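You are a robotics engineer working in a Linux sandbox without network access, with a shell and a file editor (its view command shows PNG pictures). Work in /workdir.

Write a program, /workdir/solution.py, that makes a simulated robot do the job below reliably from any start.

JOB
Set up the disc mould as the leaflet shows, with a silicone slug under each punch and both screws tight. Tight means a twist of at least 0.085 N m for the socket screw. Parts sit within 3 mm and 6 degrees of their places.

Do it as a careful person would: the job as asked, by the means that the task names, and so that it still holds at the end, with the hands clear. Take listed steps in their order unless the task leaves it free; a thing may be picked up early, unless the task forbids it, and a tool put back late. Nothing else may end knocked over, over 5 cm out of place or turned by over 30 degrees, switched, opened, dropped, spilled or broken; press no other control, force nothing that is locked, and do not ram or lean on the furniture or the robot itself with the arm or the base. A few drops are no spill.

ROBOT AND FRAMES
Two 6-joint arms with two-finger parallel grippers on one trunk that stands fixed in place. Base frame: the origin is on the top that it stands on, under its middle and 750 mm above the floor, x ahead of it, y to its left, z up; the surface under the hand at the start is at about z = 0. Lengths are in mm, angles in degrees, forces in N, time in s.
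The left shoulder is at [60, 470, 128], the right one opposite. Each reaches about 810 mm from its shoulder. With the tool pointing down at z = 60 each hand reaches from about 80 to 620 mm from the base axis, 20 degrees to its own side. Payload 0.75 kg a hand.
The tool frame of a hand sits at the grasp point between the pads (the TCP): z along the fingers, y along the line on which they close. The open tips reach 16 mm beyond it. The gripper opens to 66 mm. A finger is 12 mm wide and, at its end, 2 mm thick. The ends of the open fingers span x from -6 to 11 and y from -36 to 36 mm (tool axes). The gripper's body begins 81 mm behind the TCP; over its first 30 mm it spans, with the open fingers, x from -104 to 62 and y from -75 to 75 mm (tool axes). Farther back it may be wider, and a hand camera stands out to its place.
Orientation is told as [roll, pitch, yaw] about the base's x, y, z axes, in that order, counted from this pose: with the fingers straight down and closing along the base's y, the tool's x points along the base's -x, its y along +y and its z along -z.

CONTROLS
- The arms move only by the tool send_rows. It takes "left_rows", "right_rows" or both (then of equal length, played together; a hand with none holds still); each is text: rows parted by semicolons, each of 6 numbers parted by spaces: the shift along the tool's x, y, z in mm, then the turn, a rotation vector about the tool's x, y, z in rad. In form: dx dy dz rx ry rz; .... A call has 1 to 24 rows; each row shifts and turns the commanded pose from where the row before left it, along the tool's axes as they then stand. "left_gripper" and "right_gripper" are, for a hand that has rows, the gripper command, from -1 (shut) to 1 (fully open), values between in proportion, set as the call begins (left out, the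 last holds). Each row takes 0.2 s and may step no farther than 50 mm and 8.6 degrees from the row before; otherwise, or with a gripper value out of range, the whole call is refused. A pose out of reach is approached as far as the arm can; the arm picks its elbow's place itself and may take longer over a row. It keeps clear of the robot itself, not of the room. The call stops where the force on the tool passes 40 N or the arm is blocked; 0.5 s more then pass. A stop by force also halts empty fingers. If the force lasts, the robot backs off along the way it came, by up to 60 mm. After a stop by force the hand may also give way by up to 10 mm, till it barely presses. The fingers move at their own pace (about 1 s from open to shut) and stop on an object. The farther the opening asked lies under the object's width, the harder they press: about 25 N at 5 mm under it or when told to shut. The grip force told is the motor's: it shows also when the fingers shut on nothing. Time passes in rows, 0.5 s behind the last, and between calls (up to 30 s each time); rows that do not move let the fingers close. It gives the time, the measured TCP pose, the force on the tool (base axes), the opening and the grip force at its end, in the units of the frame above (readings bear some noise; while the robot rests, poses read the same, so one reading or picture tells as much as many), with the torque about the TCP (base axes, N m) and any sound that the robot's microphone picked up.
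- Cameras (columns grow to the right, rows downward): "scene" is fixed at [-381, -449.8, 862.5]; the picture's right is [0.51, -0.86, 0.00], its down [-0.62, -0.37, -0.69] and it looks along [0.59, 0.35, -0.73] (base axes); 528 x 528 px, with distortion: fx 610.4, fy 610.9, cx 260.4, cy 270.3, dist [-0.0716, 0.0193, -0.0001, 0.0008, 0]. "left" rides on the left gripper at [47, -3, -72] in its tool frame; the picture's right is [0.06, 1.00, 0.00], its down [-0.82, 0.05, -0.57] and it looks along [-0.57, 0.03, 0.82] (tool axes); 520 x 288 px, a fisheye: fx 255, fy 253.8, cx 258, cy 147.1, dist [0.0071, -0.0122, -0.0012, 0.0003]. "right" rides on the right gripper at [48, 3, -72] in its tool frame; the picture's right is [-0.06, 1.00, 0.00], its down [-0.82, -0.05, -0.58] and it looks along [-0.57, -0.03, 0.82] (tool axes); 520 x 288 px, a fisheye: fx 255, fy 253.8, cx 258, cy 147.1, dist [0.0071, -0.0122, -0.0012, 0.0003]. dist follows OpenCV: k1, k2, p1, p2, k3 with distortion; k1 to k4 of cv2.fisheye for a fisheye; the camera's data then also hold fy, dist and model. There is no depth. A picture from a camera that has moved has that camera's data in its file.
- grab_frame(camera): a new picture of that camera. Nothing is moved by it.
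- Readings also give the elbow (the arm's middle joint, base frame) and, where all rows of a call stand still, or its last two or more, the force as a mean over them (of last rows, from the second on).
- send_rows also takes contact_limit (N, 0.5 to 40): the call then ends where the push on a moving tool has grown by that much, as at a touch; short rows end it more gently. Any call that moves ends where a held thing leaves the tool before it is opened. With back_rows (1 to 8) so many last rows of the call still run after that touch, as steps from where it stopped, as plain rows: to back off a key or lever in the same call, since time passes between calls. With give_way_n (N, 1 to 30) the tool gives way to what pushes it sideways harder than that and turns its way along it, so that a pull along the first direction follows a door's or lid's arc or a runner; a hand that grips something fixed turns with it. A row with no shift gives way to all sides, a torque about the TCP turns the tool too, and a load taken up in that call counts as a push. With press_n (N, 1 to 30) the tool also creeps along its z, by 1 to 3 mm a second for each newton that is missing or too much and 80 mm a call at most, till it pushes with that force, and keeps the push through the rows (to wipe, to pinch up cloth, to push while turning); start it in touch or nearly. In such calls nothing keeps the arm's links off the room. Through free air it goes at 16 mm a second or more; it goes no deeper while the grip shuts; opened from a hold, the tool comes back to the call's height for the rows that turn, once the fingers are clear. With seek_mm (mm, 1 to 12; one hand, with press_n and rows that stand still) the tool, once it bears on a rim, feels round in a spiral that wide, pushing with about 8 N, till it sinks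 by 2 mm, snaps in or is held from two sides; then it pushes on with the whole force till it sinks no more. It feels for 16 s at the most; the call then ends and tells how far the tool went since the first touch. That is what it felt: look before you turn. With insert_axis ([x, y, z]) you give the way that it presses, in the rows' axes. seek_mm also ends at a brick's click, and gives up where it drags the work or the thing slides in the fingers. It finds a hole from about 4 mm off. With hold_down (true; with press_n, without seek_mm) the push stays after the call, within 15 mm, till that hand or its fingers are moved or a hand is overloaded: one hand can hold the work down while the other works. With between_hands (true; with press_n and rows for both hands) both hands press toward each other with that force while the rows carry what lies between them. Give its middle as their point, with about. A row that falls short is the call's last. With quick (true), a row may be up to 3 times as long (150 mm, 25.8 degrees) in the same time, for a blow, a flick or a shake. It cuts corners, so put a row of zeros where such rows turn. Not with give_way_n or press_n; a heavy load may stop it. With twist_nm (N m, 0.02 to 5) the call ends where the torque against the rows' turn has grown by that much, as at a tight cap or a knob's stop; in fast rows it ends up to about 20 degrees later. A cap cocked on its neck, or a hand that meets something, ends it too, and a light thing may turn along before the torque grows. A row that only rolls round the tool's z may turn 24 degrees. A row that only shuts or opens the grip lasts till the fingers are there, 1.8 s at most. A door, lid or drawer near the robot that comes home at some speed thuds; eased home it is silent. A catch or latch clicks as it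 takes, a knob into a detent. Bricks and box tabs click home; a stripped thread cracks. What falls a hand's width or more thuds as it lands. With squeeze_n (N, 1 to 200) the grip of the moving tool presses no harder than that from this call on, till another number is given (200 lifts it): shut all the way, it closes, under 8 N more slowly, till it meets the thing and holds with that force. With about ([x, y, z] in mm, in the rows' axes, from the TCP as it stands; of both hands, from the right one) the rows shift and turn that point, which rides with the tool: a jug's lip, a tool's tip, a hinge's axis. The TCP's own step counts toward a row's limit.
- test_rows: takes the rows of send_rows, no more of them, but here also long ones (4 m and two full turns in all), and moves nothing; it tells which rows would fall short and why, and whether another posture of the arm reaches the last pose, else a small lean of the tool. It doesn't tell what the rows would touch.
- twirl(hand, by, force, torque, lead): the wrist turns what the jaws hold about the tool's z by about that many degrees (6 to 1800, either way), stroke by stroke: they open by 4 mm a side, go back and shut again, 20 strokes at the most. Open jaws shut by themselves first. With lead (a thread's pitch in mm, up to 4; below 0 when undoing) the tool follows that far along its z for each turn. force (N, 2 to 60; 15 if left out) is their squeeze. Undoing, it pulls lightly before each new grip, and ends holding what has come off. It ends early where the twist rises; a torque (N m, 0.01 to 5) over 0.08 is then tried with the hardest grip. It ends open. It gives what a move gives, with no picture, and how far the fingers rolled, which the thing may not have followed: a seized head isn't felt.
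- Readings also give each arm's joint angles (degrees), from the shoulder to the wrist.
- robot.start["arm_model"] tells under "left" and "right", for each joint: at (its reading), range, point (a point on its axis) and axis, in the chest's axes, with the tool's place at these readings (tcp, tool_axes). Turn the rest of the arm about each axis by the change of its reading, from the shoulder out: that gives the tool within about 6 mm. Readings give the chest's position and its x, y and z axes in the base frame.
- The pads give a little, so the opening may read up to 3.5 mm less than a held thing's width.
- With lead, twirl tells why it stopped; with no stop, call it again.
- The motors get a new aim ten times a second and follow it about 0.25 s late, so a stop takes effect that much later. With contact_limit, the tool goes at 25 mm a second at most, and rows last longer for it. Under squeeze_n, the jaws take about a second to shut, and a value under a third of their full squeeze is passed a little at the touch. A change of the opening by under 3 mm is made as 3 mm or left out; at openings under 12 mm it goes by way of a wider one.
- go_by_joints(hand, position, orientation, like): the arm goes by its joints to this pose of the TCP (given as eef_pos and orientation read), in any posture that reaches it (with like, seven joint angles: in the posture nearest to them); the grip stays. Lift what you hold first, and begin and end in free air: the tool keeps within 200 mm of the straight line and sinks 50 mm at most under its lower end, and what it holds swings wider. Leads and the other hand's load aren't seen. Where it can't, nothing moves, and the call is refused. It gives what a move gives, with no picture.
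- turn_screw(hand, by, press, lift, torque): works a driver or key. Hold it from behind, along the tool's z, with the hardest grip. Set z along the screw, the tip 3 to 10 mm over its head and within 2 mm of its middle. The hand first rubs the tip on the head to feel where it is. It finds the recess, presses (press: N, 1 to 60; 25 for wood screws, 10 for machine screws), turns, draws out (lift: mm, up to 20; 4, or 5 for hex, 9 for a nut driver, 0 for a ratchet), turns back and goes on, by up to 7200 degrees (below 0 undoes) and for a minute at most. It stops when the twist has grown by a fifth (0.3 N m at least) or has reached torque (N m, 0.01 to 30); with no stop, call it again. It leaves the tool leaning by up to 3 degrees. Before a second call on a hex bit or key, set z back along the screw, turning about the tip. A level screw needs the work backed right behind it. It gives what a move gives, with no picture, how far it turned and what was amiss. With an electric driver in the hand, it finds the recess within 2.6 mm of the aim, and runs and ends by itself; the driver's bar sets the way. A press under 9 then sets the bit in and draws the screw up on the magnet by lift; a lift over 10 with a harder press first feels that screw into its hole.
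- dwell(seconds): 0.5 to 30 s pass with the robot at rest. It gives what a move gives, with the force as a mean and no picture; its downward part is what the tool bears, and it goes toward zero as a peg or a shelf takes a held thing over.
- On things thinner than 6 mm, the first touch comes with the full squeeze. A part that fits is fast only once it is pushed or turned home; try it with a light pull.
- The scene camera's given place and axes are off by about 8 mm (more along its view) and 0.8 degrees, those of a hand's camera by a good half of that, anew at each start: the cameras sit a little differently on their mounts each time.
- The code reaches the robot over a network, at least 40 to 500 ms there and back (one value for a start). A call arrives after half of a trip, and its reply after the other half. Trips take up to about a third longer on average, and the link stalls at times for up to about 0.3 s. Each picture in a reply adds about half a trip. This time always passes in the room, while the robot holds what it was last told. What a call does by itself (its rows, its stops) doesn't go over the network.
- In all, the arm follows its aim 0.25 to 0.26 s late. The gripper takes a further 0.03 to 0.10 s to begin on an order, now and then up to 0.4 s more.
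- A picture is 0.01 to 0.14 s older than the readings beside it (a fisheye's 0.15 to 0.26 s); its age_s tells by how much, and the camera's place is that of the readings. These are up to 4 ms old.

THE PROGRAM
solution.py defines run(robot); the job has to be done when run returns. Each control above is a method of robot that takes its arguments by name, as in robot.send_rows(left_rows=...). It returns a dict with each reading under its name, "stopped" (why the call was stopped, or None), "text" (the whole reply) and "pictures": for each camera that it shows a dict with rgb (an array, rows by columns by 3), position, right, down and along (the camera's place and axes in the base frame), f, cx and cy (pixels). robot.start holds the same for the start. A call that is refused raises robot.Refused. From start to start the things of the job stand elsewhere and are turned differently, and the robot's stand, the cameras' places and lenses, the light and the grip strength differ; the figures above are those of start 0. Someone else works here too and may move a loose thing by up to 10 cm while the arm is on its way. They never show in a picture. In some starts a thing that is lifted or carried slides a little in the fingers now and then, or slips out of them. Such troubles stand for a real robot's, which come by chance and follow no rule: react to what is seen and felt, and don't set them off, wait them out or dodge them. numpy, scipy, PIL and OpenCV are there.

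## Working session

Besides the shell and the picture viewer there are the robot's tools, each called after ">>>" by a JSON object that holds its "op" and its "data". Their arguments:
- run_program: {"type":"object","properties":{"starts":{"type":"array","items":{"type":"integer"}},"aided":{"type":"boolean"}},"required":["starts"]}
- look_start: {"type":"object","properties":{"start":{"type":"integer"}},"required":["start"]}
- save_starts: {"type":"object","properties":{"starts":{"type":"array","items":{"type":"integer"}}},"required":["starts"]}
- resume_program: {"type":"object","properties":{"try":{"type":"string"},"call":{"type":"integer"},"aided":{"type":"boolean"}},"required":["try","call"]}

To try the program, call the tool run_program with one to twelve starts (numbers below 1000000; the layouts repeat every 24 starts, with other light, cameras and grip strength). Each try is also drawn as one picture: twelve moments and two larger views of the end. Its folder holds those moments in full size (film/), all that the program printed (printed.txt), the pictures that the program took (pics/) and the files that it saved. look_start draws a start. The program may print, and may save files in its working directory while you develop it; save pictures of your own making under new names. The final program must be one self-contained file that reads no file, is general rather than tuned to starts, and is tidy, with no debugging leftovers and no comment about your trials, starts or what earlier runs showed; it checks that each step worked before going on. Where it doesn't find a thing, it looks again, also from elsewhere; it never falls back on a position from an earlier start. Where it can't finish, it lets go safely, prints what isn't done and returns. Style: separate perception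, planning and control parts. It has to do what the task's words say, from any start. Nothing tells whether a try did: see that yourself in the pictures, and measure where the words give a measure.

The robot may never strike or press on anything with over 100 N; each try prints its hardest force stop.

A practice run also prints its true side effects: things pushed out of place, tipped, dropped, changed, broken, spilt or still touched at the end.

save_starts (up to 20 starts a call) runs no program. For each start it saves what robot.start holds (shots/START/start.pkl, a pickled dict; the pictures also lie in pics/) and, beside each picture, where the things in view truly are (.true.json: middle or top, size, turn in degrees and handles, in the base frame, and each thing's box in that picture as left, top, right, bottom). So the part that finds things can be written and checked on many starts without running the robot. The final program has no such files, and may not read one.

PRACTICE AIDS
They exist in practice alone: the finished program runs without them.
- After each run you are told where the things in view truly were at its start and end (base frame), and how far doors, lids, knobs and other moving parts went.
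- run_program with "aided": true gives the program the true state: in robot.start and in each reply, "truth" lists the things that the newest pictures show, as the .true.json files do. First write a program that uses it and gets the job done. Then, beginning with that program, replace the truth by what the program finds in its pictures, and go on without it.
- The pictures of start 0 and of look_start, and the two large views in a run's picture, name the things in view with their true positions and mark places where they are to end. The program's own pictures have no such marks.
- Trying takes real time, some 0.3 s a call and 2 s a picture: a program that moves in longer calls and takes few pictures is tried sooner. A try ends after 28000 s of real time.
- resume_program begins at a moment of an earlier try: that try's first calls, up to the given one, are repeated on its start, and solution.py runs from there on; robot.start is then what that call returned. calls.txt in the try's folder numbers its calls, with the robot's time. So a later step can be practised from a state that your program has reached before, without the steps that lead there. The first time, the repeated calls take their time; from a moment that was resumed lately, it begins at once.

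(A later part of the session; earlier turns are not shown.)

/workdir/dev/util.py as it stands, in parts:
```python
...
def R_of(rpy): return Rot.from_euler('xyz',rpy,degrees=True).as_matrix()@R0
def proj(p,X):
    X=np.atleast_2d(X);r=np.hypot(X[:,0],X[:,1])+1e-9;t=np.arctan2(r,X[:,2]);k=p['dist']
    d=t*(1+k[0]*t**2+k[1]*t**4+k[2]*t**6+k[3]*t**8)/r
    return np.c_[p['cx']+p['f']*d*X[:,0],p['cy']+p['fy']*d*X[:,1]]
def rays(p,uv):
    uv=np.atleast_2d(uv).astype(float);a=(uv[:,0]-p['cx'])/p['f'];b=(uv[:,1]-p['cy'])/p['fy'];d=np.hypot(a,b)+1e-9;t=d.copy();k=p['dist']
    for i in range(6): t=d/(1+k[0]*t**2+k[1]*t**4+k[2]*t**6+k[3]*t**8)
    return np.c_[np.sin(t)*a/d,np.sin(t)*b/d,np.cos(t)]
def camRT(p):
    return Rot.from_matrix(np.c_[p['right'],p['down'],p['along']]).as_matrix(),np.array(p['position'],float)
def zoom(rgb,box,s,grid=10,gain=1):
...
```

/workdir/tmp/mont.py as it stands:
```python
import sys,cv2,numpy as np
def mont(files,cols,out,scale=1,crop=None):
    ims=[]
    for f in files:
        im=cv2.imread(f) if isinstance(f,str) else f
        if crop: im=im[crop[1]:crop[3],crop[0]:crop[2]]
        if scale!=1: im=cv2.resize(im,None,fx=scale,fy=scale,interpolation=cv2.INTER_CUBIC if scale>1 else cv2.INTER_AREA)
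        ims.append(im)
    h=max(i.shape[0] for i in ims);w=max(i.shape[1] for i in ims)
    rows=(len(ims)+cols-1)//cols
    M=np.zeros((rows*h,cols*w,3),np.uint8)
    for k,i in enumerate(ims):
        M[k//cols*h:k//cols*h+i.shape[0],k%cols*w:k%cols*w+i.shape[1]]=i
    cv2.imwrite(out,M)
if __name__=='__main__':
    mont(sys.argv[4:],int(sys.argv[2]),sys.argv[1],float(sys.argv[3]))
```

```bash
cd /workdir; python3 - <<'E'
from dev.util import *
for s in (0,1,5,8):
    d=pickle.load(open(f'runs/004_start{s}/log.pkl','rb'));prev={'left':0,'right':0}
    for e in d['log']:
        if e['kind']!='move':continue
        h=e['h'];r=e['r'];err=np.linalg.norm(np.array(r[h+'_eef_pos'])-e['cp'])
        extra=[l for l in r['text'].split('\n') if not l.startswith(('left_','right_','clock','chest')) and 'joints allow' not in l]
        if err>prev[h]+20 or extra: print(s,h,r['clock'],r[h+'_eef_pos'],e['cp'],r[h+'_joint angles'],extra)
        prev[h]=err
print([k for k in r])
E
P=runs/004_start5/pics; ls $P | head -20 | tr '\n' ' '; python3 tmp/mont.py tmp/a.png 3 1 $(ls $P/*_left.png | sed -n '2,7p;8,13p;24,26p')
```

```text
1 right 63.2 [225.4, -363.7, 154.7] [ 200. -390.  130.] [33.2, -27.9, 0.0, 130.8, -0.4, 79.4, 4.6] ['the right upper arm leant on something, up to 36 N', 'hardest press of base, trunk or arm so far: 32 N', 'stops so far: 1', 'stopped in row 4 (right hand): the arm was blocked (upper arm on something outside); the commanded pose is now the measured one']
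1 right 64.4 [225.1, -361.3, 154.7] [ 200. -390.  130.] [33.8, -27.6, 0.0, 130.5, -0.4, 79.5, 4.5] ['the right upper arm leant on something, up to 8 N', 'hardest press of base, trunk or arm so far: 32 N', 'stops so far: 1']
1 right 65.9 [224.9, -361.2, 154.9] [ 200. -390.  130.] [33.9, -27.6, 0.0, 130.5, -0.4, 79.6, 4.5] ['hardest press of base, trunk or arm so far: 32 N', 'stops so far: 1']
1 right 67.5 [224.7, -361.0, 155.1] [ 200. -390.  130.] [33.9, -27.5, 0.0, 130.4, -0.4, 79.7, 4.4] ['hardest press of base, trunk or arm so far: 32 N', 'stops so far: 1']
1 right 69.1 [224.8, -360.9, 155.2] [ 200. -390.  130.] [33.9, -27.5, 0.0, 130.4, -0.4, 79.7, 4.3] ['the right upper arm leant on something, up to 6 N', 'hardest press of base, trunk or arm so far: 32 N', 'stops so far: 1']
1 right 70.8 [224.8, -360.8, 155.4] [ 200. -390.  130.] [34.0, -27.5, 0.0, 130.4, -0.4, 79.8, 4.5] ['the right upper arm leant on something, up to 7 N', 'hardest press of base, trunk or arm so far: 32 N', 'stops so far: 1']
1 right 73.0 [224.9, -360.7, 155.6] [ 200. -390.  130.] [34.0, -27.5, 0.0, 130.3, -0.4, 79.8, 4.5] ['the right upper arm leant on something, up to 7 N', 'hardest press of base, trunk or arm so far: 32 N', 'stops so far: 1']
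1 right 74.2 [225.7, -348.6, 157.3] [ 200. -250.  150.] [36.3, -25.9, 0.0, 128.8, -0.1, 79.9, 3.5] ['the right upper arm leant on something, up to 14 N', 'hardest press of base, trunk or arm so far: 32 N', 'stops so far: 2', 'stopped in row 3 (right hand): the arm was blocked; the commanded pose is now the measured one']
1 right 76.9 [289.6, -126.2, 81.3] [155.67 -15.39  83.12] [56.2, 15.7, 0.0, 97.9, 0.0, 66.5, 38.9] ['hardest press of base, trunk or arm so far: 32 N', 'stops so far: 2']
1 right 78.5 [287.0, -131.4, 62.2] [153.15 -22.75  71.58] [56.3, 14.0, 0.0, 104.5, -0.4, 57.6, 15.4] ['hardest press of base, trunk or arm so far: 32 N', 'stops so far: 2']
1 right 80.4 [261.2, -158.1, 107.7] [142.59 -61.39 112.79] [58.1, -1.1, 0.0, 116.1, -2.2, 51.9, -19.1] ['hardest press of base, trunk or arm so far: 32 N', 'stops so far: 2']
1 right 82.9 [271.3, -129.2, 90.0] [139.31 -27.97  93.09] [58.1, 14.1, 0.0, 98.4, 0.2, 69.5, 37.5] ['hardest press of base, trunk or arm so far: 32 N', 'stops so far: 2']
1 right 85.1 [271.2, -150.7, 82.1] [149.61 -48.34  88.17] [57.6, -0.1, 0.0, 122.0, -3.5, 37.9, 2.4] ['hardest press of base, trunk or arm so far: 32 N', 'stops so far: 2']
1 right 86.5 [249.9, -181.8, 126.1] [143.33 -89.26 128.33] [57.8, -10.6, 0.0, 124.0, -2.7, 47.2, 0.0] ['hardest press of base, trunk or arm so far: 32 N', 'stops so far: 2']
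1 right 88.4 [277.5, -118.4, 64.0] [138.09 -13.64  66.94] [58.2, 17.9, 0.0, 98.2, 0.2, 65.4, 7.5] ['hardest press of base, trunk or arm so far: 32 N', 'stops so far: 2']
1 right 90.2 [239.4, -174.6, 127.8] [131.43 -85.3  130.66] [59.8, -7.8, 0.0, 119.8, -2.4, 53.7, 25.9] ['hardest press of base, trunk or arm so far: 32 N', 'stops so far: 2']
1 right 91.7 [265.9, -160.6, 144.6] [149.5  -59.73 146.85] [56.4, 3.6, 0.0, 101.7, -0.1, 73.6, 12.8] ['hardest press of base, trunk or arm so far: 32 N', 'stops so far: 2']
1 right 93.3 [259.6, -130.2, 123.0] [128.31 -33.4  126.02] [59.7, 7.4, 0.0, 101.2, -0.3, 68.0, 33.0] ['hardest press of base, trunk or arm so far: 32 N', 'stops so far: 2']
1 right 95.8 [278.2, -145.6, 87.1] [153.15 -40.81  95.11] [56.5, 5.8, 0.0, 111.3, -1.1, 53.0, -32.3] ['hardest press of base, trunk or arm so far: 32 N', 'stops so far: 2']
1 right 98.0 [259.7, -135.7, 81.7] [131.12 -39.78  87.81] [60.6, 1.6, 0.0, 119.8, -4.4, 39.6, 20.1] ['hardest press of base, trunk or arm so far: 32 N', 'stops so far: 2']
1 right 99.3 [246.0, -160.4, 119.0] [131.76 -67.53 128.25] [59.9, -2.0, 0.0, 114.4, -1.9, 57.7, 19.9] ['hardest press of base, trunk or arm so far: 32 N', 'stops so far: 2']
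1 right 101.0 [274.8, -150.3, 102.8] [152.74 -44.82 105.34] [56.4, 5.2, 0.0, 108.5, -0.7, 59.5, 43.4] ['hardest press of base, trunk or arm so far: 32 N', 'stops so far: 2']
1 right 103.0 [273.6, -138.6, 124.2] [144.92 -36.81 127.34] [57.0, 10.5, 0.0, 96.6, 0.4, 74.5, 79.7] ['hardest press of base, trunk or arm so far: 32 N', 'stops so far: 2']
1 right 105.2 [291.7, -128.4, 86.3] [157.17 -19.62  87.32] [55.8, 15.2, 0.0, 97.5, 0.2, 67.3, 34.2] ['hardest press of base, trunk or arm so far: 32 N', 'stops so far: 2']
1 right 107.0 [263.6, -144.0, 125.9] [137.25 -49.72 132.54] [58.0, 6.1, 0.0, 102.3, 0.0, 69.1, 66.1] ['hardest press of base, trunk or arm so far: 32 N', 'stops so far: 2']
1 right 108.5 [259.9, -131.6, 101.7] [128.68 -38.92 100.21] [59.6, 6.8, 0.0, 106.6, -0.4, 60.1, 88.5] ['hardest press of base, trunk or arm so far: 32 N', 'stops so far: 2']
1 right 109.8 [264.1, -132.1, 102.8] [134.45 -36.2  110.58] [59.9, 2.6, 0.0, 113.0, -2.5, 49.7, 88.7] ['hardest press of base, trunk or arm so far: 32 N', 'stops so far: 2']
1 right 111.4 [269.2, -136.5, 122.5] [141.23 -36.93 125.91] [57.8, 9.0, 0.0, 99.0, 0.2, 71.2, 67.9] ['hardest press of base, trunk or arm so far: 32 N', 'stops so far: 2']
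1 right 113.2 [291.6, -131.8, 66.7] [158.33 -22.38  66.77] [55.8, 11.4, 0.0, 107.8, -0.4, 52.1, 37.4] ['hardest press of base, trunk or arm so far: 32 N', 'stops so far: 2']
1 right 115.9 [283.5, -118.1, 111.0] [143.88 -12.83 115.04] [57.5, 15.9, 0.0, 91.5, 0.3, 75.1, 112.9] ['hardest press of base, trunk or arm so far: 32 N', 'stops so far: 2']
1 right 119.1 [236.7, -441.8, 208.3] [ 250. -330.  200.] [10.3, -32.7, 0.0, 123.6, -1.0, 91.7, -2.3] ['hardest press of base, trunk or arm so far: 32 N', 'stops so far: 2']
8 right 66.5 [220.7, -371.3, 146.3] [ 200. -390.  130.] [31.6, -29.1, 0.0, 133.2, -0.1, 78.3, 5.2] ['the right upper arm leant on something, up to 37 N', 'hardest press of base, trunk or arm so far: 31 N', 'stops so far: 1', 'stopped in row 4 (right hand): the arm was blocked; the commanded pose is now the measured one']
8 right 67.8 [220.8, -370.8, 146.7] [ 200. -390.  130.] [31.7, -29.0, 0.0, 133.1, 0.0, 78.3, 5.2] ['hardest press of base, trunk or arm so far: 31 N', 'stops so far: 1']
8 right 69.5 [220.6, -369.9, 146.3] [ 200. -390.  130.] [32.0, -28.8, 0.0, 133.1, 0.0, 78.3, 5.2] ['hardest press of base, trunk or arm so far: 31 N', 'stops so far: 1']
8 right 71.2 [220.6, -369.7, 146.4] [ 200. -390.  130.] [32.0, -28.8, 0.0, 133.1, 0.0, 78.4, 5.2] ['hardest press of base, trunk or arm so far: 31 N', 'stops so far: 1']
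8 right 72.9 [220.7, -369.6, 146.5] [ 200. -390.  130.] [32.1, -28.8, 0.0, 133.0, -0.1, 78.3, 5.5] ['the right upper arm leant on something, up to 11 N', 'hardest press of base, trunk or arm so far: 31 N', 'stops so far: 1']
8 right 74.6 [220.7, -369.5, 146.6] [ 200. -390.  130.] [32.1, -28.8, 0.0, 133.0, -0.1, 78.3, 5.1] ['the right upper arm leant on something, up to 11 N', 'hardest press of base, trunk or arm so far: 31 N', 'stops so far: 1']
8 right 76.9 [221.0, -369.7, 146.8] [ 200. -390.  130.] [32.1, -28.8, 0.0, 133.0, -0.2, 78.3, 5.3] ['hardest press of base, trunk or arm so far: 31 N', 'stops so far: 1']
8 right 78.3 [222.9, -356.8, 147.8] [ 200. -250.  150.] [34.7, -26.9, 0.0, 131.4, 0.0, 78.2, 4.6] ['the right upper arm leant on something, up to 19 N', 'hardest press of base, trunk or arm so far: 31 N', 'stops so far: 2', 'stopped in row 3 (right hand): the arm was blocked (upper arm on something outside); the commanded pose is now the measured one']
8 right 81.1 [337.3, -103.7, 68.0] [173.64  32.61  83.12] [52.7, 24.8, 0.0, 86.2, 0.4, 69.1, 38.8] ['hardest press of base, trunk or arm so far: 31 N', 'stops so far: 2']
8 right 82.8 [332.4, -108.9, 49.3] [171.11  25.25  71.58] [53.0, 22.6, 0.0, 93.8, -0.2, 59.8, 15.6] ['hardest press of base, trunk or arm so far: 31 N', 'stops so far: 2']
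8 right 84.9 [305.3, -135.0, 95.5] [159.92 -13.36 112.79] [54.4, 7.5, 0.0, 107.7, -1.6, 51.6, -19.7] ['hardest press of base, trunk or arm so far: 31 N', 'stops so far: 2']
8 right 87.6 [317.1, -105.8, 81.1] [157.26  20.07  93.09] [54.7, 22.2, 0.0, 87.8, 0.2, 71.4, 37.4] ['hardest press of base, trunk or arm so far: 31 N', 'stops so far: 2']
8 right 89.9 [315.8, -127.8, 70.4] [166.98  -0.22  88.17] [54.2, 8.6, 0.0, 113.2, -3.3, 38.1, 2.4] ['hardest press of base, trunk or arm so far: 31 N', 'stops so far: 2']
8 right 91.4 [294.0, -157.7, 114.2] [160.17 -41.08 128.33] [54.1, -1.4, 0.0, 116.4, -2.7, 45.8, 0.1] ['hardest press of base, trunk or arm so far: 31 N', 'stops so far: 2']
8 right 93.3 [324.0, -94.8, 55.1] [156.18  34.34  66.94] [54.6, 26.2, 0.0, 86.5, 0.6, 68.5, 6.9] ['hardest press of base, trunk or arm so far: 31 N', 'stops so far: 2']
8 right 95.2 [284.8, -149.0, 116.2] [148.51 -37.01 130.66] [55.7, 1.1, 0.0, 112.0, -1.7, 52.3, 24.8] ['hardest press of base, trunk or arm so far: 31 N', 'stops so far: 2']
8 right 96.7 [311.5, -137.4, 135.1] [167.01 -11.58 146.85] [52.7, 12.3, 0.0, 91.9, 0.4, 74.6, 12.2] ['hardest press of base, trunk or arm so far: 31 N', 'stops so far: 2']
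8 right 98.5 [305.0, -104.9, 113.8] [145.9   14.79 126.02] [56.2, 15.9, 0.0, 91.0, -0.2, 69.3, 33.1] ['hardest press of base, trunk or arm so far: 31 N', 'stops so far: 2']
8 right 101.2 [322.7, -122.4, 75.2] [170.77   7.21  95.11] [53.2, 14.3, 0.0, 101.8, -0.8, 54.0, -32.4] ['hardest press of base, trunk or arm so far: 31 N', 'stops so far: 2']
8 right 103.7 [304.6, -111.8, 69.2] [148.54   8.35  87.81] [56.8, 10.1, 0.0, 111.0, -4.0, 39.7, 19.7] ['hardest press of base, trunk or arm so far: 31 N', 'stops so far: 2']
8 right 105.2 [290.3, -136.0, 108.1] [149.01 -19.31 128.25] [56.2, 6.4, 0.0, 106.2, -1.9, 57.0, 19.9] ['hardest press of base, trunk or arm so far: 31 N', 'stops so far: 2']
8 right 107.0 [319.0, -126.8, 93.5] [170.42   3.34 105.34] [53.0, 13.5, 0.0, 98.9, -0.1, 60.5, 43.2] ['hardest press of base, trunk or arm so far: 31 N', 'stops so far: 2']
8 right 109.1 [320.0, -116.1, 114.9] [162.87  11.44 127.34] [53.6, 19.1, 0.0, 85.9, 0.3, 76.4, 79.6] ['hardest press of base, trunk or arm so far: 31 N', 'stops so far: 2']
8 right 111.4 [337.0, -104.4, 77.8] [175.1   28.4   87.32] [52.7, 23.7, 0.0, 86.1, 0.4, 69.9, 34.9] ['hardest press of base, trunk or arm so far: 31 N', 'stops so far: 2']
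8 right 113.5 [308.8, -119.9, 113.5] [154.98  -1.41 132.54] [54.5, 15.0, 0.0, 92.3, 0.1, 70.4, 65.9] ['hardest press of base, trunk or arm so far: 31 N', 'stops so far: 2']
8 right 115.2 [304.3, -107.9, 90.9] [146.49   9.22 100.21] [56.2, 15.0, 0.0, 97.2, -0.5, 61.0, 88.5] ['hardest press of base, trunk or arm so far: 31 N', 'stops so far: 2']
8 right 116.8 [309.5, -108.1, 92.3] [151.99  12.08 110.58] [56.2, 11.0, 0.0, 103.8, -2.3, 50.2, 88.3] ['hardest press of base, trunk or arm so far: 31 N', 'stops so far: 2']
8 right 118.7 [314.2, -113.7, 114.5] [159.06  11.32 125.91] [54.3, 17.2, 0.0, 88.8, 0.4, 73.0, 67.9] ['hardest press of base, trunk or arm so far: 31 N', 'stops so far: 2']
8 right 120.6 [335.5, -109.3, 57.0] [176.26  25.58  66.77] [52.8, 19.4, 0.0, 97.7, -0.3, 54.0, 37.8] ['hardest press of base, trunk or arm so far: 31 N', 'stops so far: 2']
8 right 123.6 [330.7, -95.3, 101.6] [161.95  35.32 115.04] [54.0, 24.6, 0.0, 79.7, 0.4, 77.8, 112.9] ['hardest press of base, trunk or arm so far: 31 N', 'stops so far: 2']
8 right 127.1 [230.0, -448.9, 200.2] [ 250.01 -330.    200.  ] [7.9, -34.5, 0.0, 126.2, -0.7, 90.5, -2.1] ['hardest press of base, trunk or arm so far: 31 N', 'stops so far: 2']
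['stopped', 'text', 'clock', 'left_eef_pos', 'left_orientation', 'left_ft_force', 'left_moment', 'left_finger_gap', 'left_gripper_force', 'left_joint angles', 'left_elbow', 'right_eef_pos', 'right_orientation', 'right_ft_force', 'right_moment', 'right_finger_gap', 'right_gripper_force', 'right_joint angles', 'right_elbow', "right joints allow a turn about the tool's z of", 'chest position', 'chest axes', 'hardest press of base, trunk or arm so far', 'stops so far', 'truth', 'pictures']
000_left.json 000_left.png 000_right.json 000_right.png 000_scene.json 000_scene.png 006_left.json 006_left.png 008_left.json 008_left.png 011_left.json 011_left.png 013_left.json 013_left.png 015_left.json 015_left.png 018_left.json 018_left.png 022_left.json 022_left.png 
```

View /workdir/tmp/a.png

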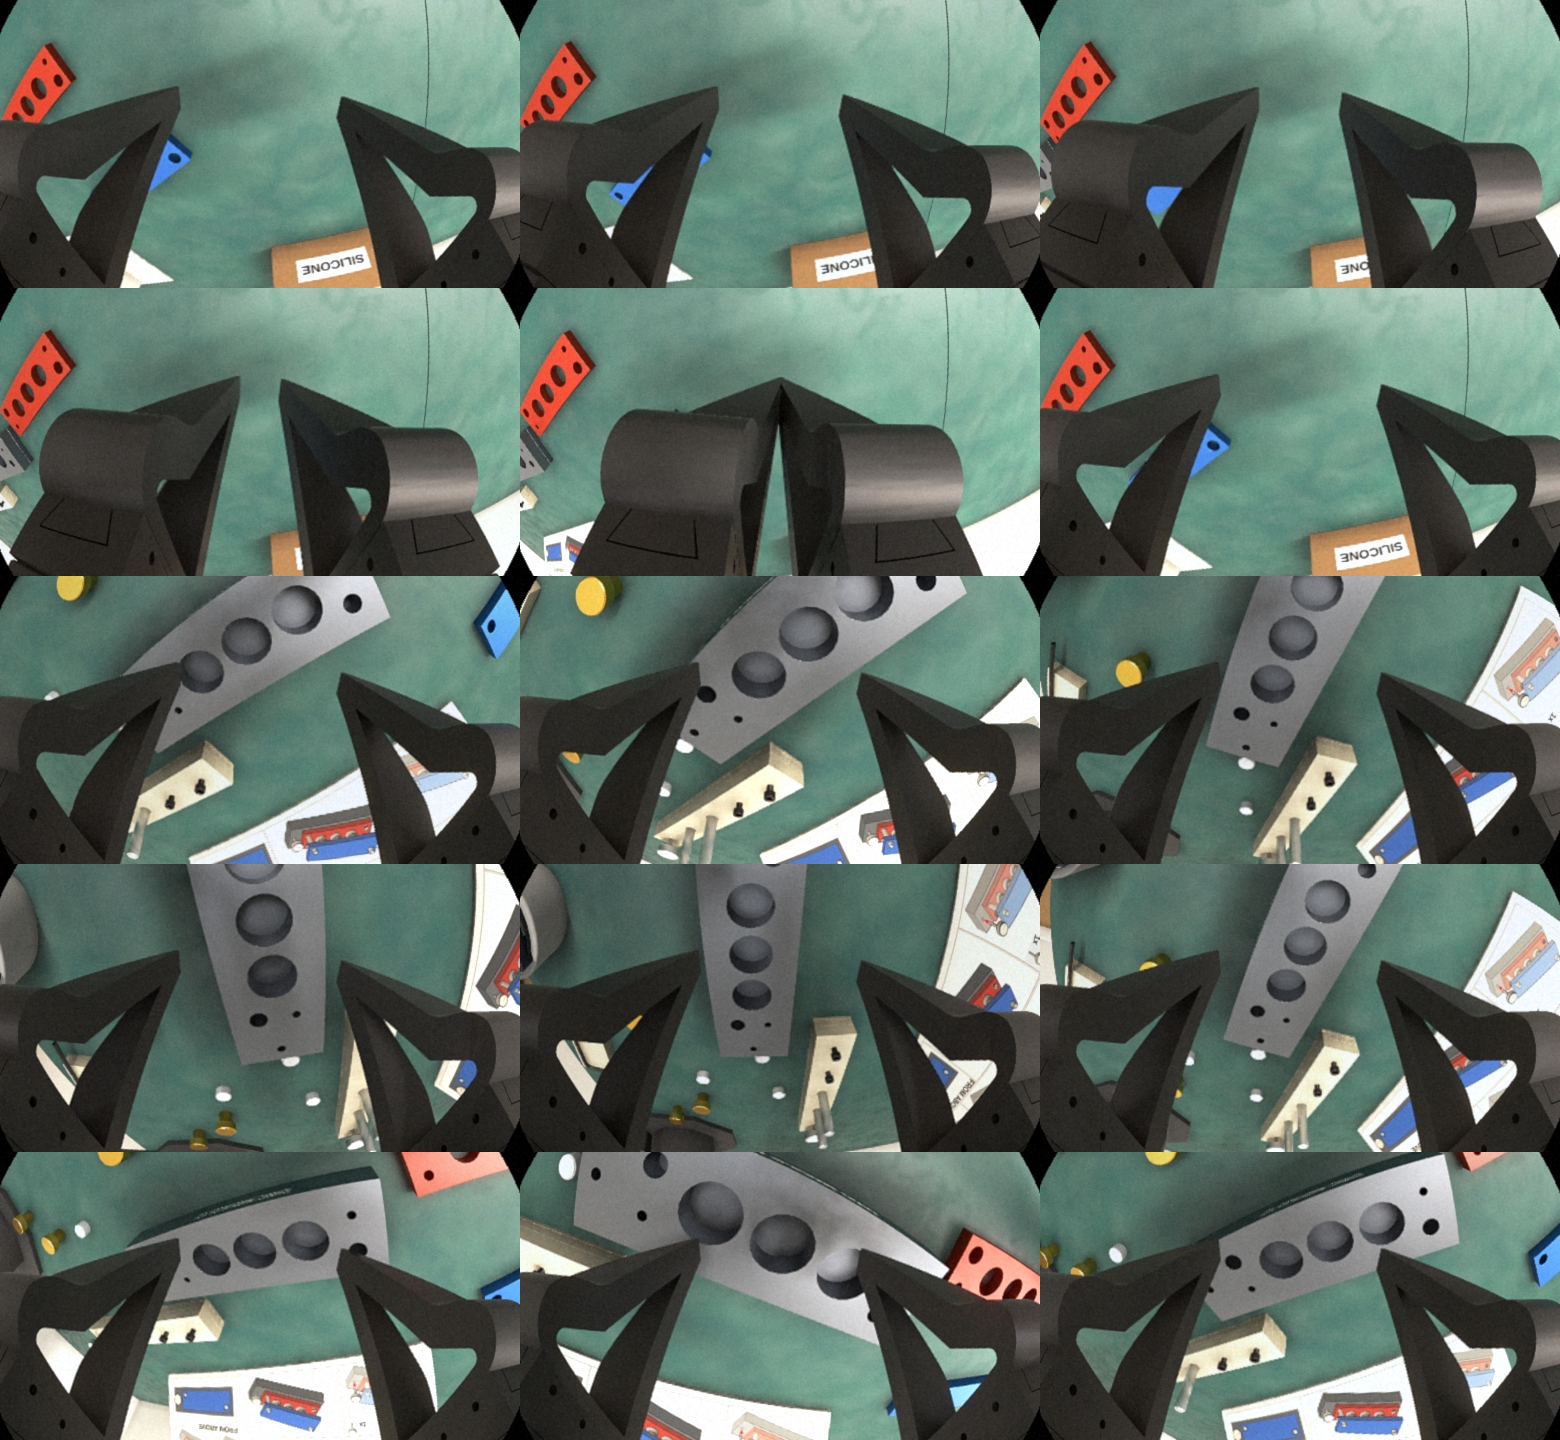

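```bash
cd /workdir; cat >> dev/util.py <<'E'
def rectify(p,Rc,tc,o,ax,ay,xr,yr,s):
    xs=np.arange(xr[0],xr[1],1/s);ys=np.arange(yr[1],yr[0],-1/s)
    X,Y=np.meshgrid(xs,ys);W=np.array(o)+X[...,None]*ax+Y[...,None]*ay
    uv=proj(p,(W.reshape(-1,3)-tc)@Rc).reshape(*X.shape,2).astype(np.float32)
    return cv2.remap(np.ascontiguousarray(p['rgb'][...,::-1]),uv[...,0],uv[...,1],cv2.INTER_CUBIC)
def loadlog(run): return pickle.load(open(f'/workdir/runs/{run}/log.pkl','rb'))
E
python3 - <<'E'
from dev.util import *
d=loadlog('004_start5');ims=[]
pics=[e for e in d['log'] if e['kind']=='pic' and e['tag']=='bol' and e['h']=='left']
for e in (pics[4],pics[15],pics[17]):
    p=e['pic'];Rc,tc=camRT(p)
    im=rectify(p,Rc,tc,[213,-67,28],np.array([0,-1.,0]),np.array([1.,0,0]),(-130,130),(-50,50),4)
    for x in range(-120,130,20): cv2.putText(im,str(x),((x+130)*4-10,20),0,.4,(0,255,255));cv2.line(im,((x+130)*4,0),((x+130)*4,8),(0,255,255))
    ims.append(im)
mont(ims,1,'tmp/a.png')
for s in range(24):
    d=pickle.load(open(f'shots/{s}/start.pkl','rb'));q=np.radians(d['right_joint angles'])
    print('%d:%.0f'%(s,-470+300*np.sin(q[1])*np.sin(q[0])),end=' ')
E
```

```text
0:-513 1:-470 2:-477 3:-491 4:-475 5:-483 6:-480 7:-487 8:-514 9:-510 10:-486 11:-511 12:-471 13:-475 14:-478 15:-502 16:-502 17:-512 18:-495 19:-487 20:-485 21:-501 22:-509 23:-479 
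```

View /workdir/tmp/a.png

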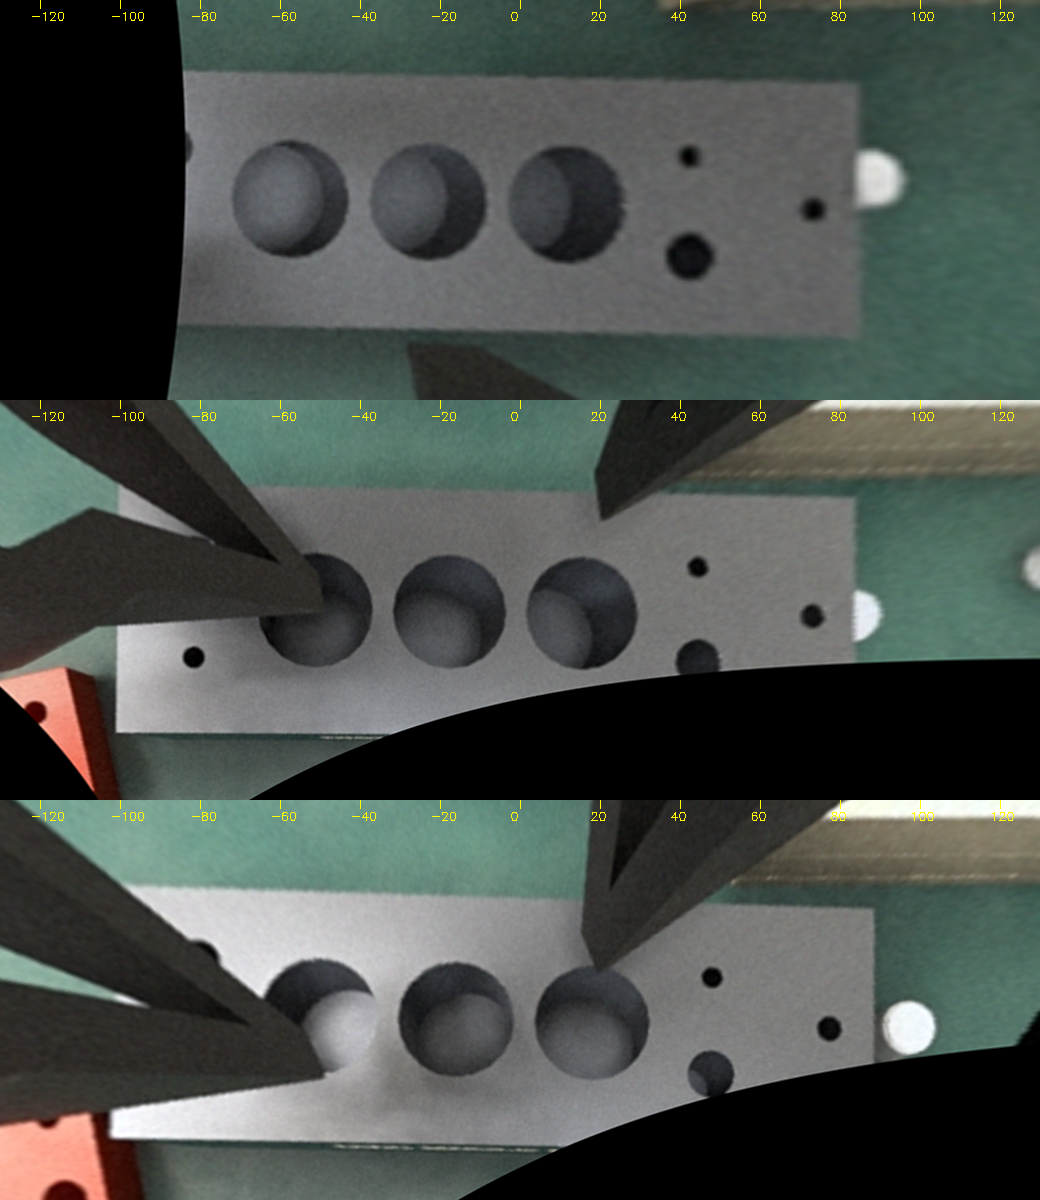

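```bash
cd /workdir; python3 - <<'E'
from dev.util import *
ims=[]
for h in ('left','right'):
  A=[]
  for s in range(24):
    d=pickle.load(open(f'shots/{s}/start.pkl','rb'));p=d['pictures'][h];Rc,tc=camRT(p);R=R_of(d[h+'_orientation'])
    A.append(np.r_[R.T@(tc-d[h+'_eef_pos']),Rot.from_matrix(R.T@Rc).as_euler('xyz',degrees=True),p['f'],p['fy'],p['cx'],p['cy'],p['dist']*100,p['rgb'].shape[:2]])
    if s<12: ims.append(p['rgb'][60:180,130:390,::-1])
  A=np.array(A);print(A.mean(0),'\n',A.std(0))
mont(ims,6,'tmp/a.png')
d=loadlog('004_start5');pics=[e for e in d['log'] if e['kind']=='pic' and e['tag']=='fingers']
print([e['r'][e['h']+'_finger_gap'] for e in pics])
mont([zoom(pics[i]['pic']['rgb'],(0,60,300,288),2.6,20,2) for i in (0,2,3,4)],2,'tmp/b.png')
E
```

```text
[ 47.61  -2.94 -72.41 -35.11   0.    86.58 255.   253.8  258.   147.1    0.71  -1.22  -0.12   0.03 288.   520.  ] 
 [0.48 0.36 0.22 0.06 0.06 0.05 0.   0.   0.   0.   0.   0.   0.   0.   0.   0.  ]
[ 47.48   2.88 -71.57 -35.11  -0.01  93.42 255.   253.8  258.   147.1    0.71  -1.22  -0.12   0.03 288.   520.  ] 
 [0.86 0.82 0.41 0.07 0.07 0.05 0.   0.   0.   0.   0.   0.   0.   0.   0.   0.  ]
[66.0, 50.1, 33.0, 15.9, 0.0, 66.0, 66.0, 50.1, 33.0, 17.1, 0.0, 66.0]
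```

View /workdir/tmp/a.png

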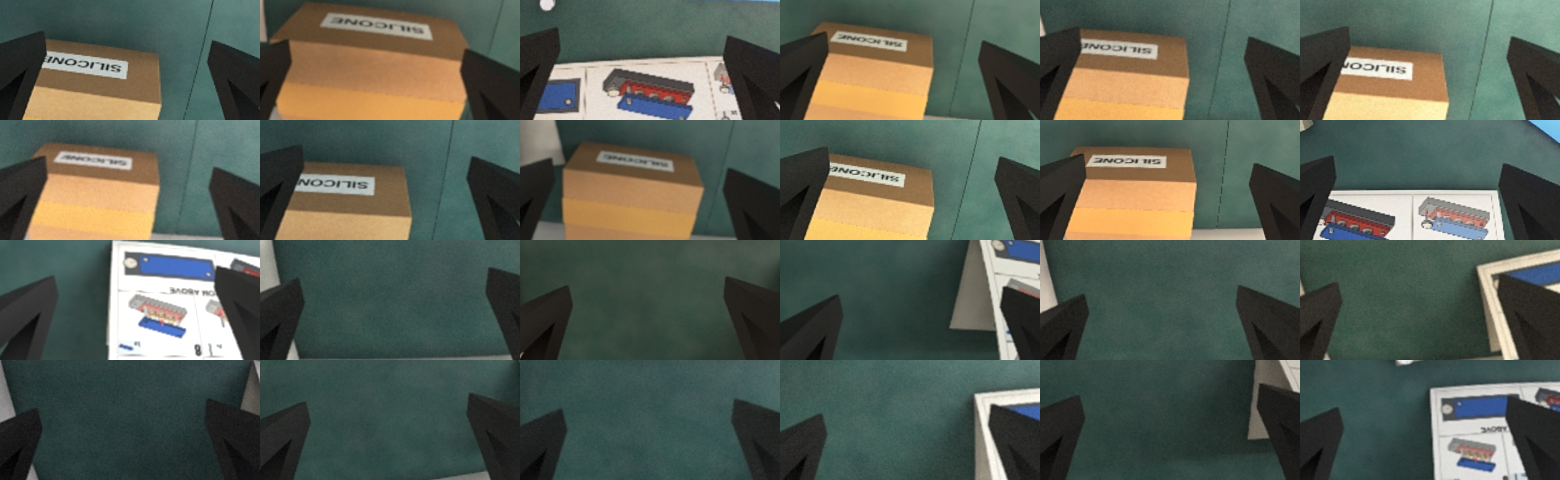

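View /workdir/tmp/b.png

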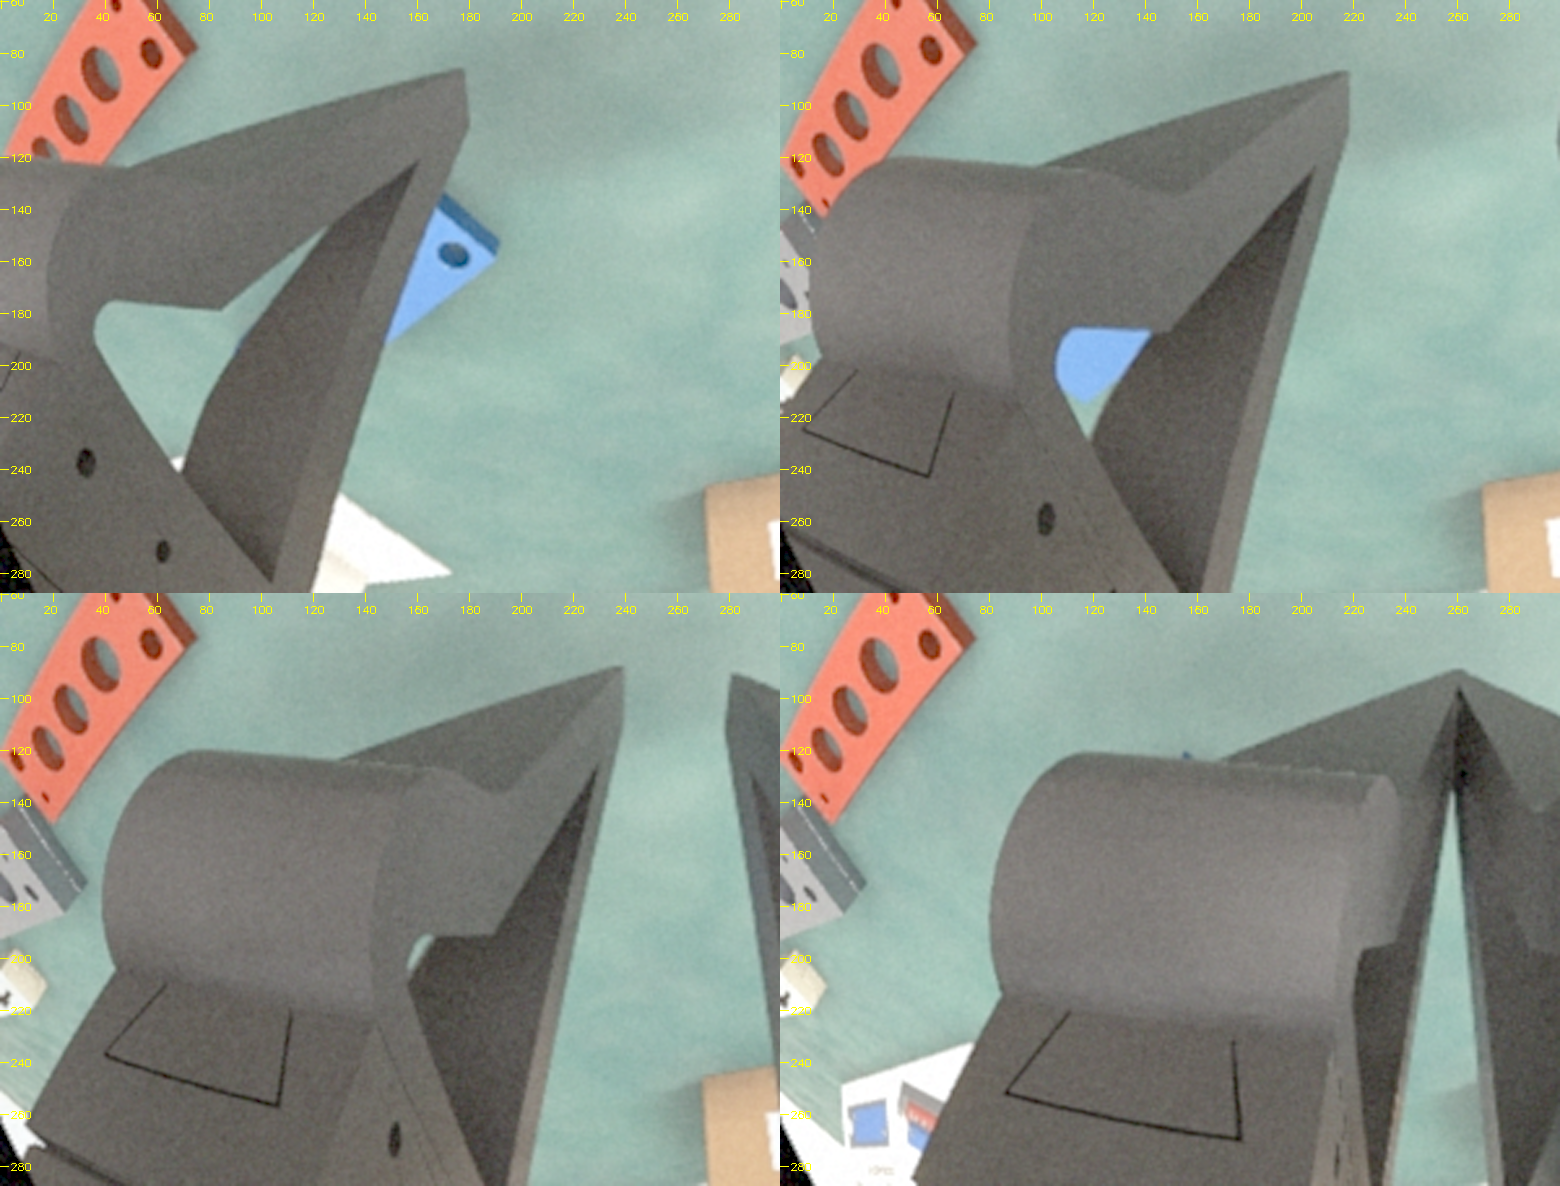

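```bash
cd /workdir; cat > dev/vis0.py <<'E'
import numpy as np, cv2
from scipy.spatial.transform import Rotation as Rot
from dev.util import *
def T_of(R,t):
    T=np.eye(4);T[:3,:3]=R;T[:3,3]=t;return T
def app(T,P): return P@T[:3,:3].T+T[:3,3]
def exp6(v): return T_of(Rot.from_rotvec(v[3:]).as_matrix(),v[:3])
def log6(T): return np.r_[T[:3,3],Rot.from_matrix(T[:3,:3]).as_rotvec()]
inv=np.linalg.inv
def prep(p):
    if 'sm' not in p:
        p['sm']=cv2.GaussianBlur(p['rgb'].astype(np.float32),(0,0),0.7)
    return p
def find_edges(p,uv,n,reach,keep=3):
    st=np.arange(-reach-1,reach+1.01,.5);t=np.c_[-n[:,1],n[:,0]];prof=0
    for sd in(-1,0,1):
        g=(uv+sd*t)[:,None]+st[None,:,None]*n[:,None];g=g.astype(np.float32)
        prof=prof+cv2.remap(p['sm'],g[...,0],g[...,1],cv2.INTER_CUBIC,borderMode=cv2.BORDER_REPLICATE)/3
    gr=prof[:,2:]-prof[:,:-2];m=np.linalg.norm(gr,axis=2)
    a,b,c=m[:,:-2],m[:,1:-1],m[:,2:]
    pk=np.where((b>a)&(b>=c),b,0);idx=np.argsort(-pk,1)[:,:keep];r=np.arange(len(uv))[:,None]
    sub=.5*(a-c)/np.minimum(a-2*b+c,-1e-6)
    return st[2:-2][idx]+.5*np.clip(sub[r,idx],-.5,.5),pk[r,idx]
def circle(x,y,z,r,n):
    a=np.arange(n)*2*np.pi/n;return np.c_[x+r*np.cos(a),y+r*np.sin(a),np.full(n,z)],np.c_[-np.sin(a),np.cos(a),np.zeros(n)]
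def seg(a,b,n,m=0.03):
    a=np.array(a,float);b=np.array(b,float);s=np.linspace(m,1-m,n)[:,None];return a+(b-a)*s,np.tile((b-a)/np.linalg.norm(b-a),(n,1))
def cat(l): return np.vstack([a for a,b in l]),np.vstack([b for a,b in l]),np.concatenate([np.full(len(a),i) for i,(a,b) in enumerate(l)])
def pn(p,T,P,D):
    uv=proj(p,app(T,P));t=proj(p,app(T,P+.1*D))-uv;t/=np.linalg.norm(t,axis=1)[:,None]+1e-12
    return uv,np.c_[t[:,1],-t[:,0]]
def inside(p,uv,m=4): return (uv[:,0]>m)&(uv[:,0]<519-m)&(uv[:,1]>m)&(uv[:,1]<287-m)&(np.hypot(uv[:,0]-259.5,uv[:,1]-143.5)<255)
def fit(p,T,P,D,ok,sig=(6,4,2.5,1.5,1,.8),prior=np.array([10,10,10,.1,.1,.1])):
    """T: object->camera"""
    T0=T.copy()
    for s in sig:
        uv,n=pn(p,T,P,D);v=inside(p,uv)&ok(uv)
        if v.sum()<10: return T,0,None
        Q=P[v];uv=uv[v];n=n[v];off,mag=find_edges(p,uv,n,max(3,2*s));st=mag**2/(mag**2+8**2)
        for it in range(3):
            cur=proj(p,app(T,Q));d=off-((cur-uv)*n).sum(1)[:,None]
            w=st*np.exp(-.5*(d/s)**2);w/=w.sum(1,keepdims=True)+.15
            J=np.stack([((proj(p,app(T@exp6(np.eye(6)[k]*e),Q))-cur)*n).sum(1)/e for k,e in enumerate([.01]*3+[1e-4]*3)],1)
            W=w.sum(1)/s**2;x=log6(inv(T0)@T)
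            dx=np.linalg.solve(J.T@(J*W[:,None])+np.diag(prior**-2.),J.T@((w*d).sum(1)/s**2)-x/prior**2);T=T@exp6(dx)
    k=np.argmax(w,1);r=np.arange(len(k))
    return T,(st*np.exp(-.5*d**2)).max(1).mean(),dict(idx=np.where(v)[0],pt=uv+n*off[r,k][:,None],n=n,w=w[r,k],d=d[r,k])
def coarse(p,T,P,D,ok,R=36):
    g=cv2.GaussianBlur(p['sm'],(0,0),1.0);gx=cv2.Sobel(g,-1,1,0)/8;gy=cv2.Sobel(g,-1,0,1)/8
    M=[]
    for k in range(8):
        a=k*np.pi/8;m=np.linalg.norm(gx*np.cos(a)+gy*np.sin(a),axis=2);o=np.linalg.norm(-gx*np.sin(a)+gy*np.cos(a),axis=2);m=np.maximum(m-o,0);m=m/(m+4)
        M.append(cv2.GaussianBlur(cv2.dilate(m,np.ones((3,3))),(0,0),1.2))
    M=np.array(M);yy,xx=np.mgrid[:288,:520];al=np.c_[xx.ravel(),yy.ravel()];M[:,~(ok(al)&inside(p,al)).reshape(288,520)]=.25
    M=np.pad(M,((0,0),(200,200),(200,200)),constant_values=.25);res=[]
    sh=np.array([(a,b) for a in range(-R,R+1,2) for b in range(-R,R+1,2)])
    for dz in(-18,-12,-6,0,6,12):
      for yaw in(-6,-3,0,3,6):
        T1=T@exp6(np.r_[0,0,0,0,0,np.radians(yaw)]);T1[:3,3]*=1-dz/np.linalg.norm(T1[:3,3])
        uv,n=pn(p,T1,P,D);k=np.round(np.arctan2(n[:,1],n[:,0])/(np.pi/8)).astype(int)%8;u=np.clip(np.round(uv).astype(int)+200,R,[919-R,687-R])
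        sc=M[k[None],u[None,:,1]+sh[:,1:],u[None,:,0]+sh[:,:1]].mean(1);b=sc.argmax()
        res.append((sc[b],exp6(np.r_[0,0,0,-sh[b,1]/255,sh[b,0]/255,0])@T1))
    res.sort(key=lambda a:-a[0]);return [r[1] for r in res[:4]]
def draw(p,T,P,s=2,col=(0,255,255),im=None):
    if im is None: im=cv2.resize(p['rgb'][...,::-1].copy(),None,fx=s,fy=s,interpolation=cv2.INTER_CUBIC)
    for u in proj(p,app(T,P)): cv2.circle(im,(int((u[0]+.5)*s),int((u[1]+.5)*s)),0 if s<3 else 1,col,-1)
    return im
E
cat > dev/fing.py <<'E'
from dev.vis0 import *
# finger model in the tool frame, y measured outward from the half gap
G0=np.array([9,0,16, 1,0,16, -14,4,-40, 18,28,-30.])
def model(G,gap):
    A,B,C,Dd=G.reshape(4,3);l=[]
    for sg in(-1,1):
        f=lambda q:np.array([q[0],sg*(gap/2+q[1]),q[2]])
        l+=[seg(f(A),f(B),8,.2),seg(f(B),f(C),30),seg(f(A),f(A+(Dd-A)*.6),24)]
    return cat(l)
items=[]
for run in('004_start0','004_start1','004_start5','004_start8'):
    d=loadlog(run)
    for h in('left','right'):
        items.append((h,[(prep(e['pic']),e['r'][h+'_finger_gap']) for e in d['log'] if e['kind']=='pic' and e['tag']=='fingers' and e['h']==h and e['r'][h+'_finger_gap']>10]))
for s in range(24):
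    d=pickle.load(open(f'shots/{s}/start.pkl','rb'))
    for h in('left','right'): items.append((h,[(prep(d['pictures'][h]),66.)]))
NOM={'left':T_of(Rot.from_euler('xyz',[-35.11,0,86.58],degrees=True).as_matrix(),[47.5,-2.9,-72]),'right':T_of(Rot.from_euler('xyz',[-35.11,0,93.42],degrees=True).as_matrix(),[47.5,2.9,-72])}
if __name__=='__main__':
  # first guess from clicked points (start 5, left camera)
  p=items[4][1][0][0];T=inv(NOM['left'])
  clicks={66:[(178,86),(180,108),(123,288),(50,123)],33:[(218,86),(219,109),(173,288),(100,123)],15.9:[(239,87),(239,110),(202,288),(130,123)]}
  def r0(G):
    o=[]
    for gap,c in clicks.items():
        Q=G.reshape(4,3)*[1,-1,1]-[0,gap/2,0];u=proj(p,app(T,Q));o+=list((u[:2]-c[:2]).ravel())
        for a,b,k in((1,2,2),(0,3,3)):
            n=np.cross(app(T,Q[[a]])[0],app(T,Q[[b]])[0]);o.append(255*rays(p,[c[k]])[0]@n/np.linalg.norm(n))
    return np.r_[o,(G-G0)*.02,(G[8]+40),(G[11]+30)]
  G=least_squares(r0,G0).x;print(G)
  Ts=[inv(NOM[h]) for h,_ in items];ok=lambda uv:np.ones(len(uv),bool)
  for rnd in range(3):
    obs=[]
    for i,(h,ps) in enumerate(items):
        p,gap=ps[0];P,D,_=model(G,gap)
        if rnd==0:
            c=[fit(p,T_of(np.eye(3),[a,b,0])@Ts[i],P,D,ok,prior=np.array([4,4,4,.01,.01,.01])) for a in(-3,0,3) for b in(-3,0,3)];Ts[i]=max(c,key=lambda a:a[1])[0]
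        for p,gap in ps:
            P,D,_=model(G,gap);T,sc,o=fit(p,Ts[i],P,D,ok,sig=(3,1.5,1),prior=np.array([4,4,4,.01,.01,.01]));obs.append((i,p,gap,o,sc))
    def res(x):
        G=x[:12];X=x[12:].reshape(-1,6);out=[]
        for i,p,gap,o,sc in obs:
            P,_,_=model(G,gap);T=inv(NOM[items[i][0]]@exp6(X[i]));out.append(((proj(p,app(T,P[o['idx']]))-o['pt'])*o['n']).sum(1)*np.sqrt(o['w']))
        return np.r_[np.concatenate(out),(X/[2.5,2.5,2.5,.005,.005,.005]).ravel(),(G[8]+40)*10,(G[11]+30)*10]
    x=np.r_[G,np.concatenate([log6(inv(NOM[items[i][0]])@inv(T)) for i,T in enumerate(Ts)])]
    for it in range(3):
        r=res(x);J=np.zeros((len(r),len(x)));own=np.r_[np.concatenate([np.full(len(o['idx']),i) for i,p,gap,o,sc in obs]),np.repeat(np.arange(len(items)),6),-1,-1]
        for k in range(12): e=np.zeros(len(x));e[k]=1e-4;J[:,k]=(res(x+e)-r)/1e-4
        for k in range(6):
            e=np.zeros(len(x));e[12+k::6]=1e-5;c=(res(x+e)-r)/1e-5;m=own>=0;J[np.where(m)[0],12+own[m]*6+k]=c[m]
        x=x-np.linalg.solve(J.T@J,J.T@r)
    G=x[:12];X=x[12:].reshape(-1,6);Ts=[inv(NOM[items[i][0]]@exp6(X[i])) for i in range(len(items))]
    print(G,'rms',res(x).std(),'minscore',np.sort([o[4] for o in obs])[:5]);print(X.mean(0)*[1,1,1,57,57,57],X.std(0)*[1,1,1,57,57,57])
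  print(X[:8]*[1,1,1,57,57,57]);print(X[[8,9,10,11,18,19,24,25]]*[1,1,1,57,57,57])
  pickle.dump((G,Ts),open('tmp/fing.pkl','wb'))
E
python3 -m dev.fing
```

```text
[  9.67   0.19  22.84  -0.05  -0.18  21.73 -25.23   7.07 -40.    20.81  24.36 -30.  ]
[  9.27   0.21  16.69  -0.75  -0.11  15.79 -20.66   5.51 -39.98  17.7   23.42 -30.  ] rms 0.3303380668787937 minscore [0.34 0.49 0.56 0.73 0.75]
[ 0.34  0.11 -0.15 -0.01  0.01  0.06] [2.51 2.53 5.44 0.21 0.32 0.43]
[  9.22   0.22  16.75  -0.76  -0.1   15.81 -21.09   5.59 -39.99  17.91  22.9  -30.  ] rms 0.3407750001819635 minscore [0.32 0.76 0.76 0.77 0.8 ]
[ 0.36  0.07 -0.1  -0.01 -0.    0.05] [2.44 2.56 5.39 0.18 0.42 0.52]
[  9.22   0.22  16.7   -0.77  -0.09  15.76 -21.08   5.59 -39.99  17.9   22.87 -30.  ] rms 0.33762532528931055 minscore [0.34 0.76 0.77 0.79 0.8 ]
[ 0.36  0.09 -0.12 -0.01 -0.    0.05] [2.43 2.56 5.36 0.18 0.42 0.51]
[[-0.52  0.95 -1.29 -0.25  0.45  0.12]
 [-3.18  3.87 -4.5  -0.16 -0.07  0.39]
 [ 4.48 -2.53  3.5   0.15  0.27 -0.06]
 [-1.18 -0.58 10.81 -0.35 -0.65  0.05]
 [-0.33  4.88 -3.86  0.62  0.05 -0.28]
 [ 3.82  1.01 -4.97 -0.07  0.25 -0.44]
 [ 2.83 -2.05  3.41  0.13  0.51 -0.23]
 [ 0.58 -2.3   1.21  0.01 -0.36  0.16]]
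[[-0.35  1.03 -1.26 -0.18  0.34  0.12]
 [-3.15  4.03 -4.39 -0.02 -0.11  0.3 ]
 [ 4.34 -2.61  3.61  0.13  0.34 -0.05]
 [-1.42 -0.36 10.82 -0.19 -0.48  0.07]
 [-0.4   4.38 -3.62  0.35  0.09 -0.27]
 [ 4.09  0.92 -4.76 -0.1   0.11 -0.44]
 [ 2.94 -1.83  3.38  0.3   0.43 -0.2 ]
 [ 0.49 -2.2   1.17  0.08 -0.3   0.17]]
```

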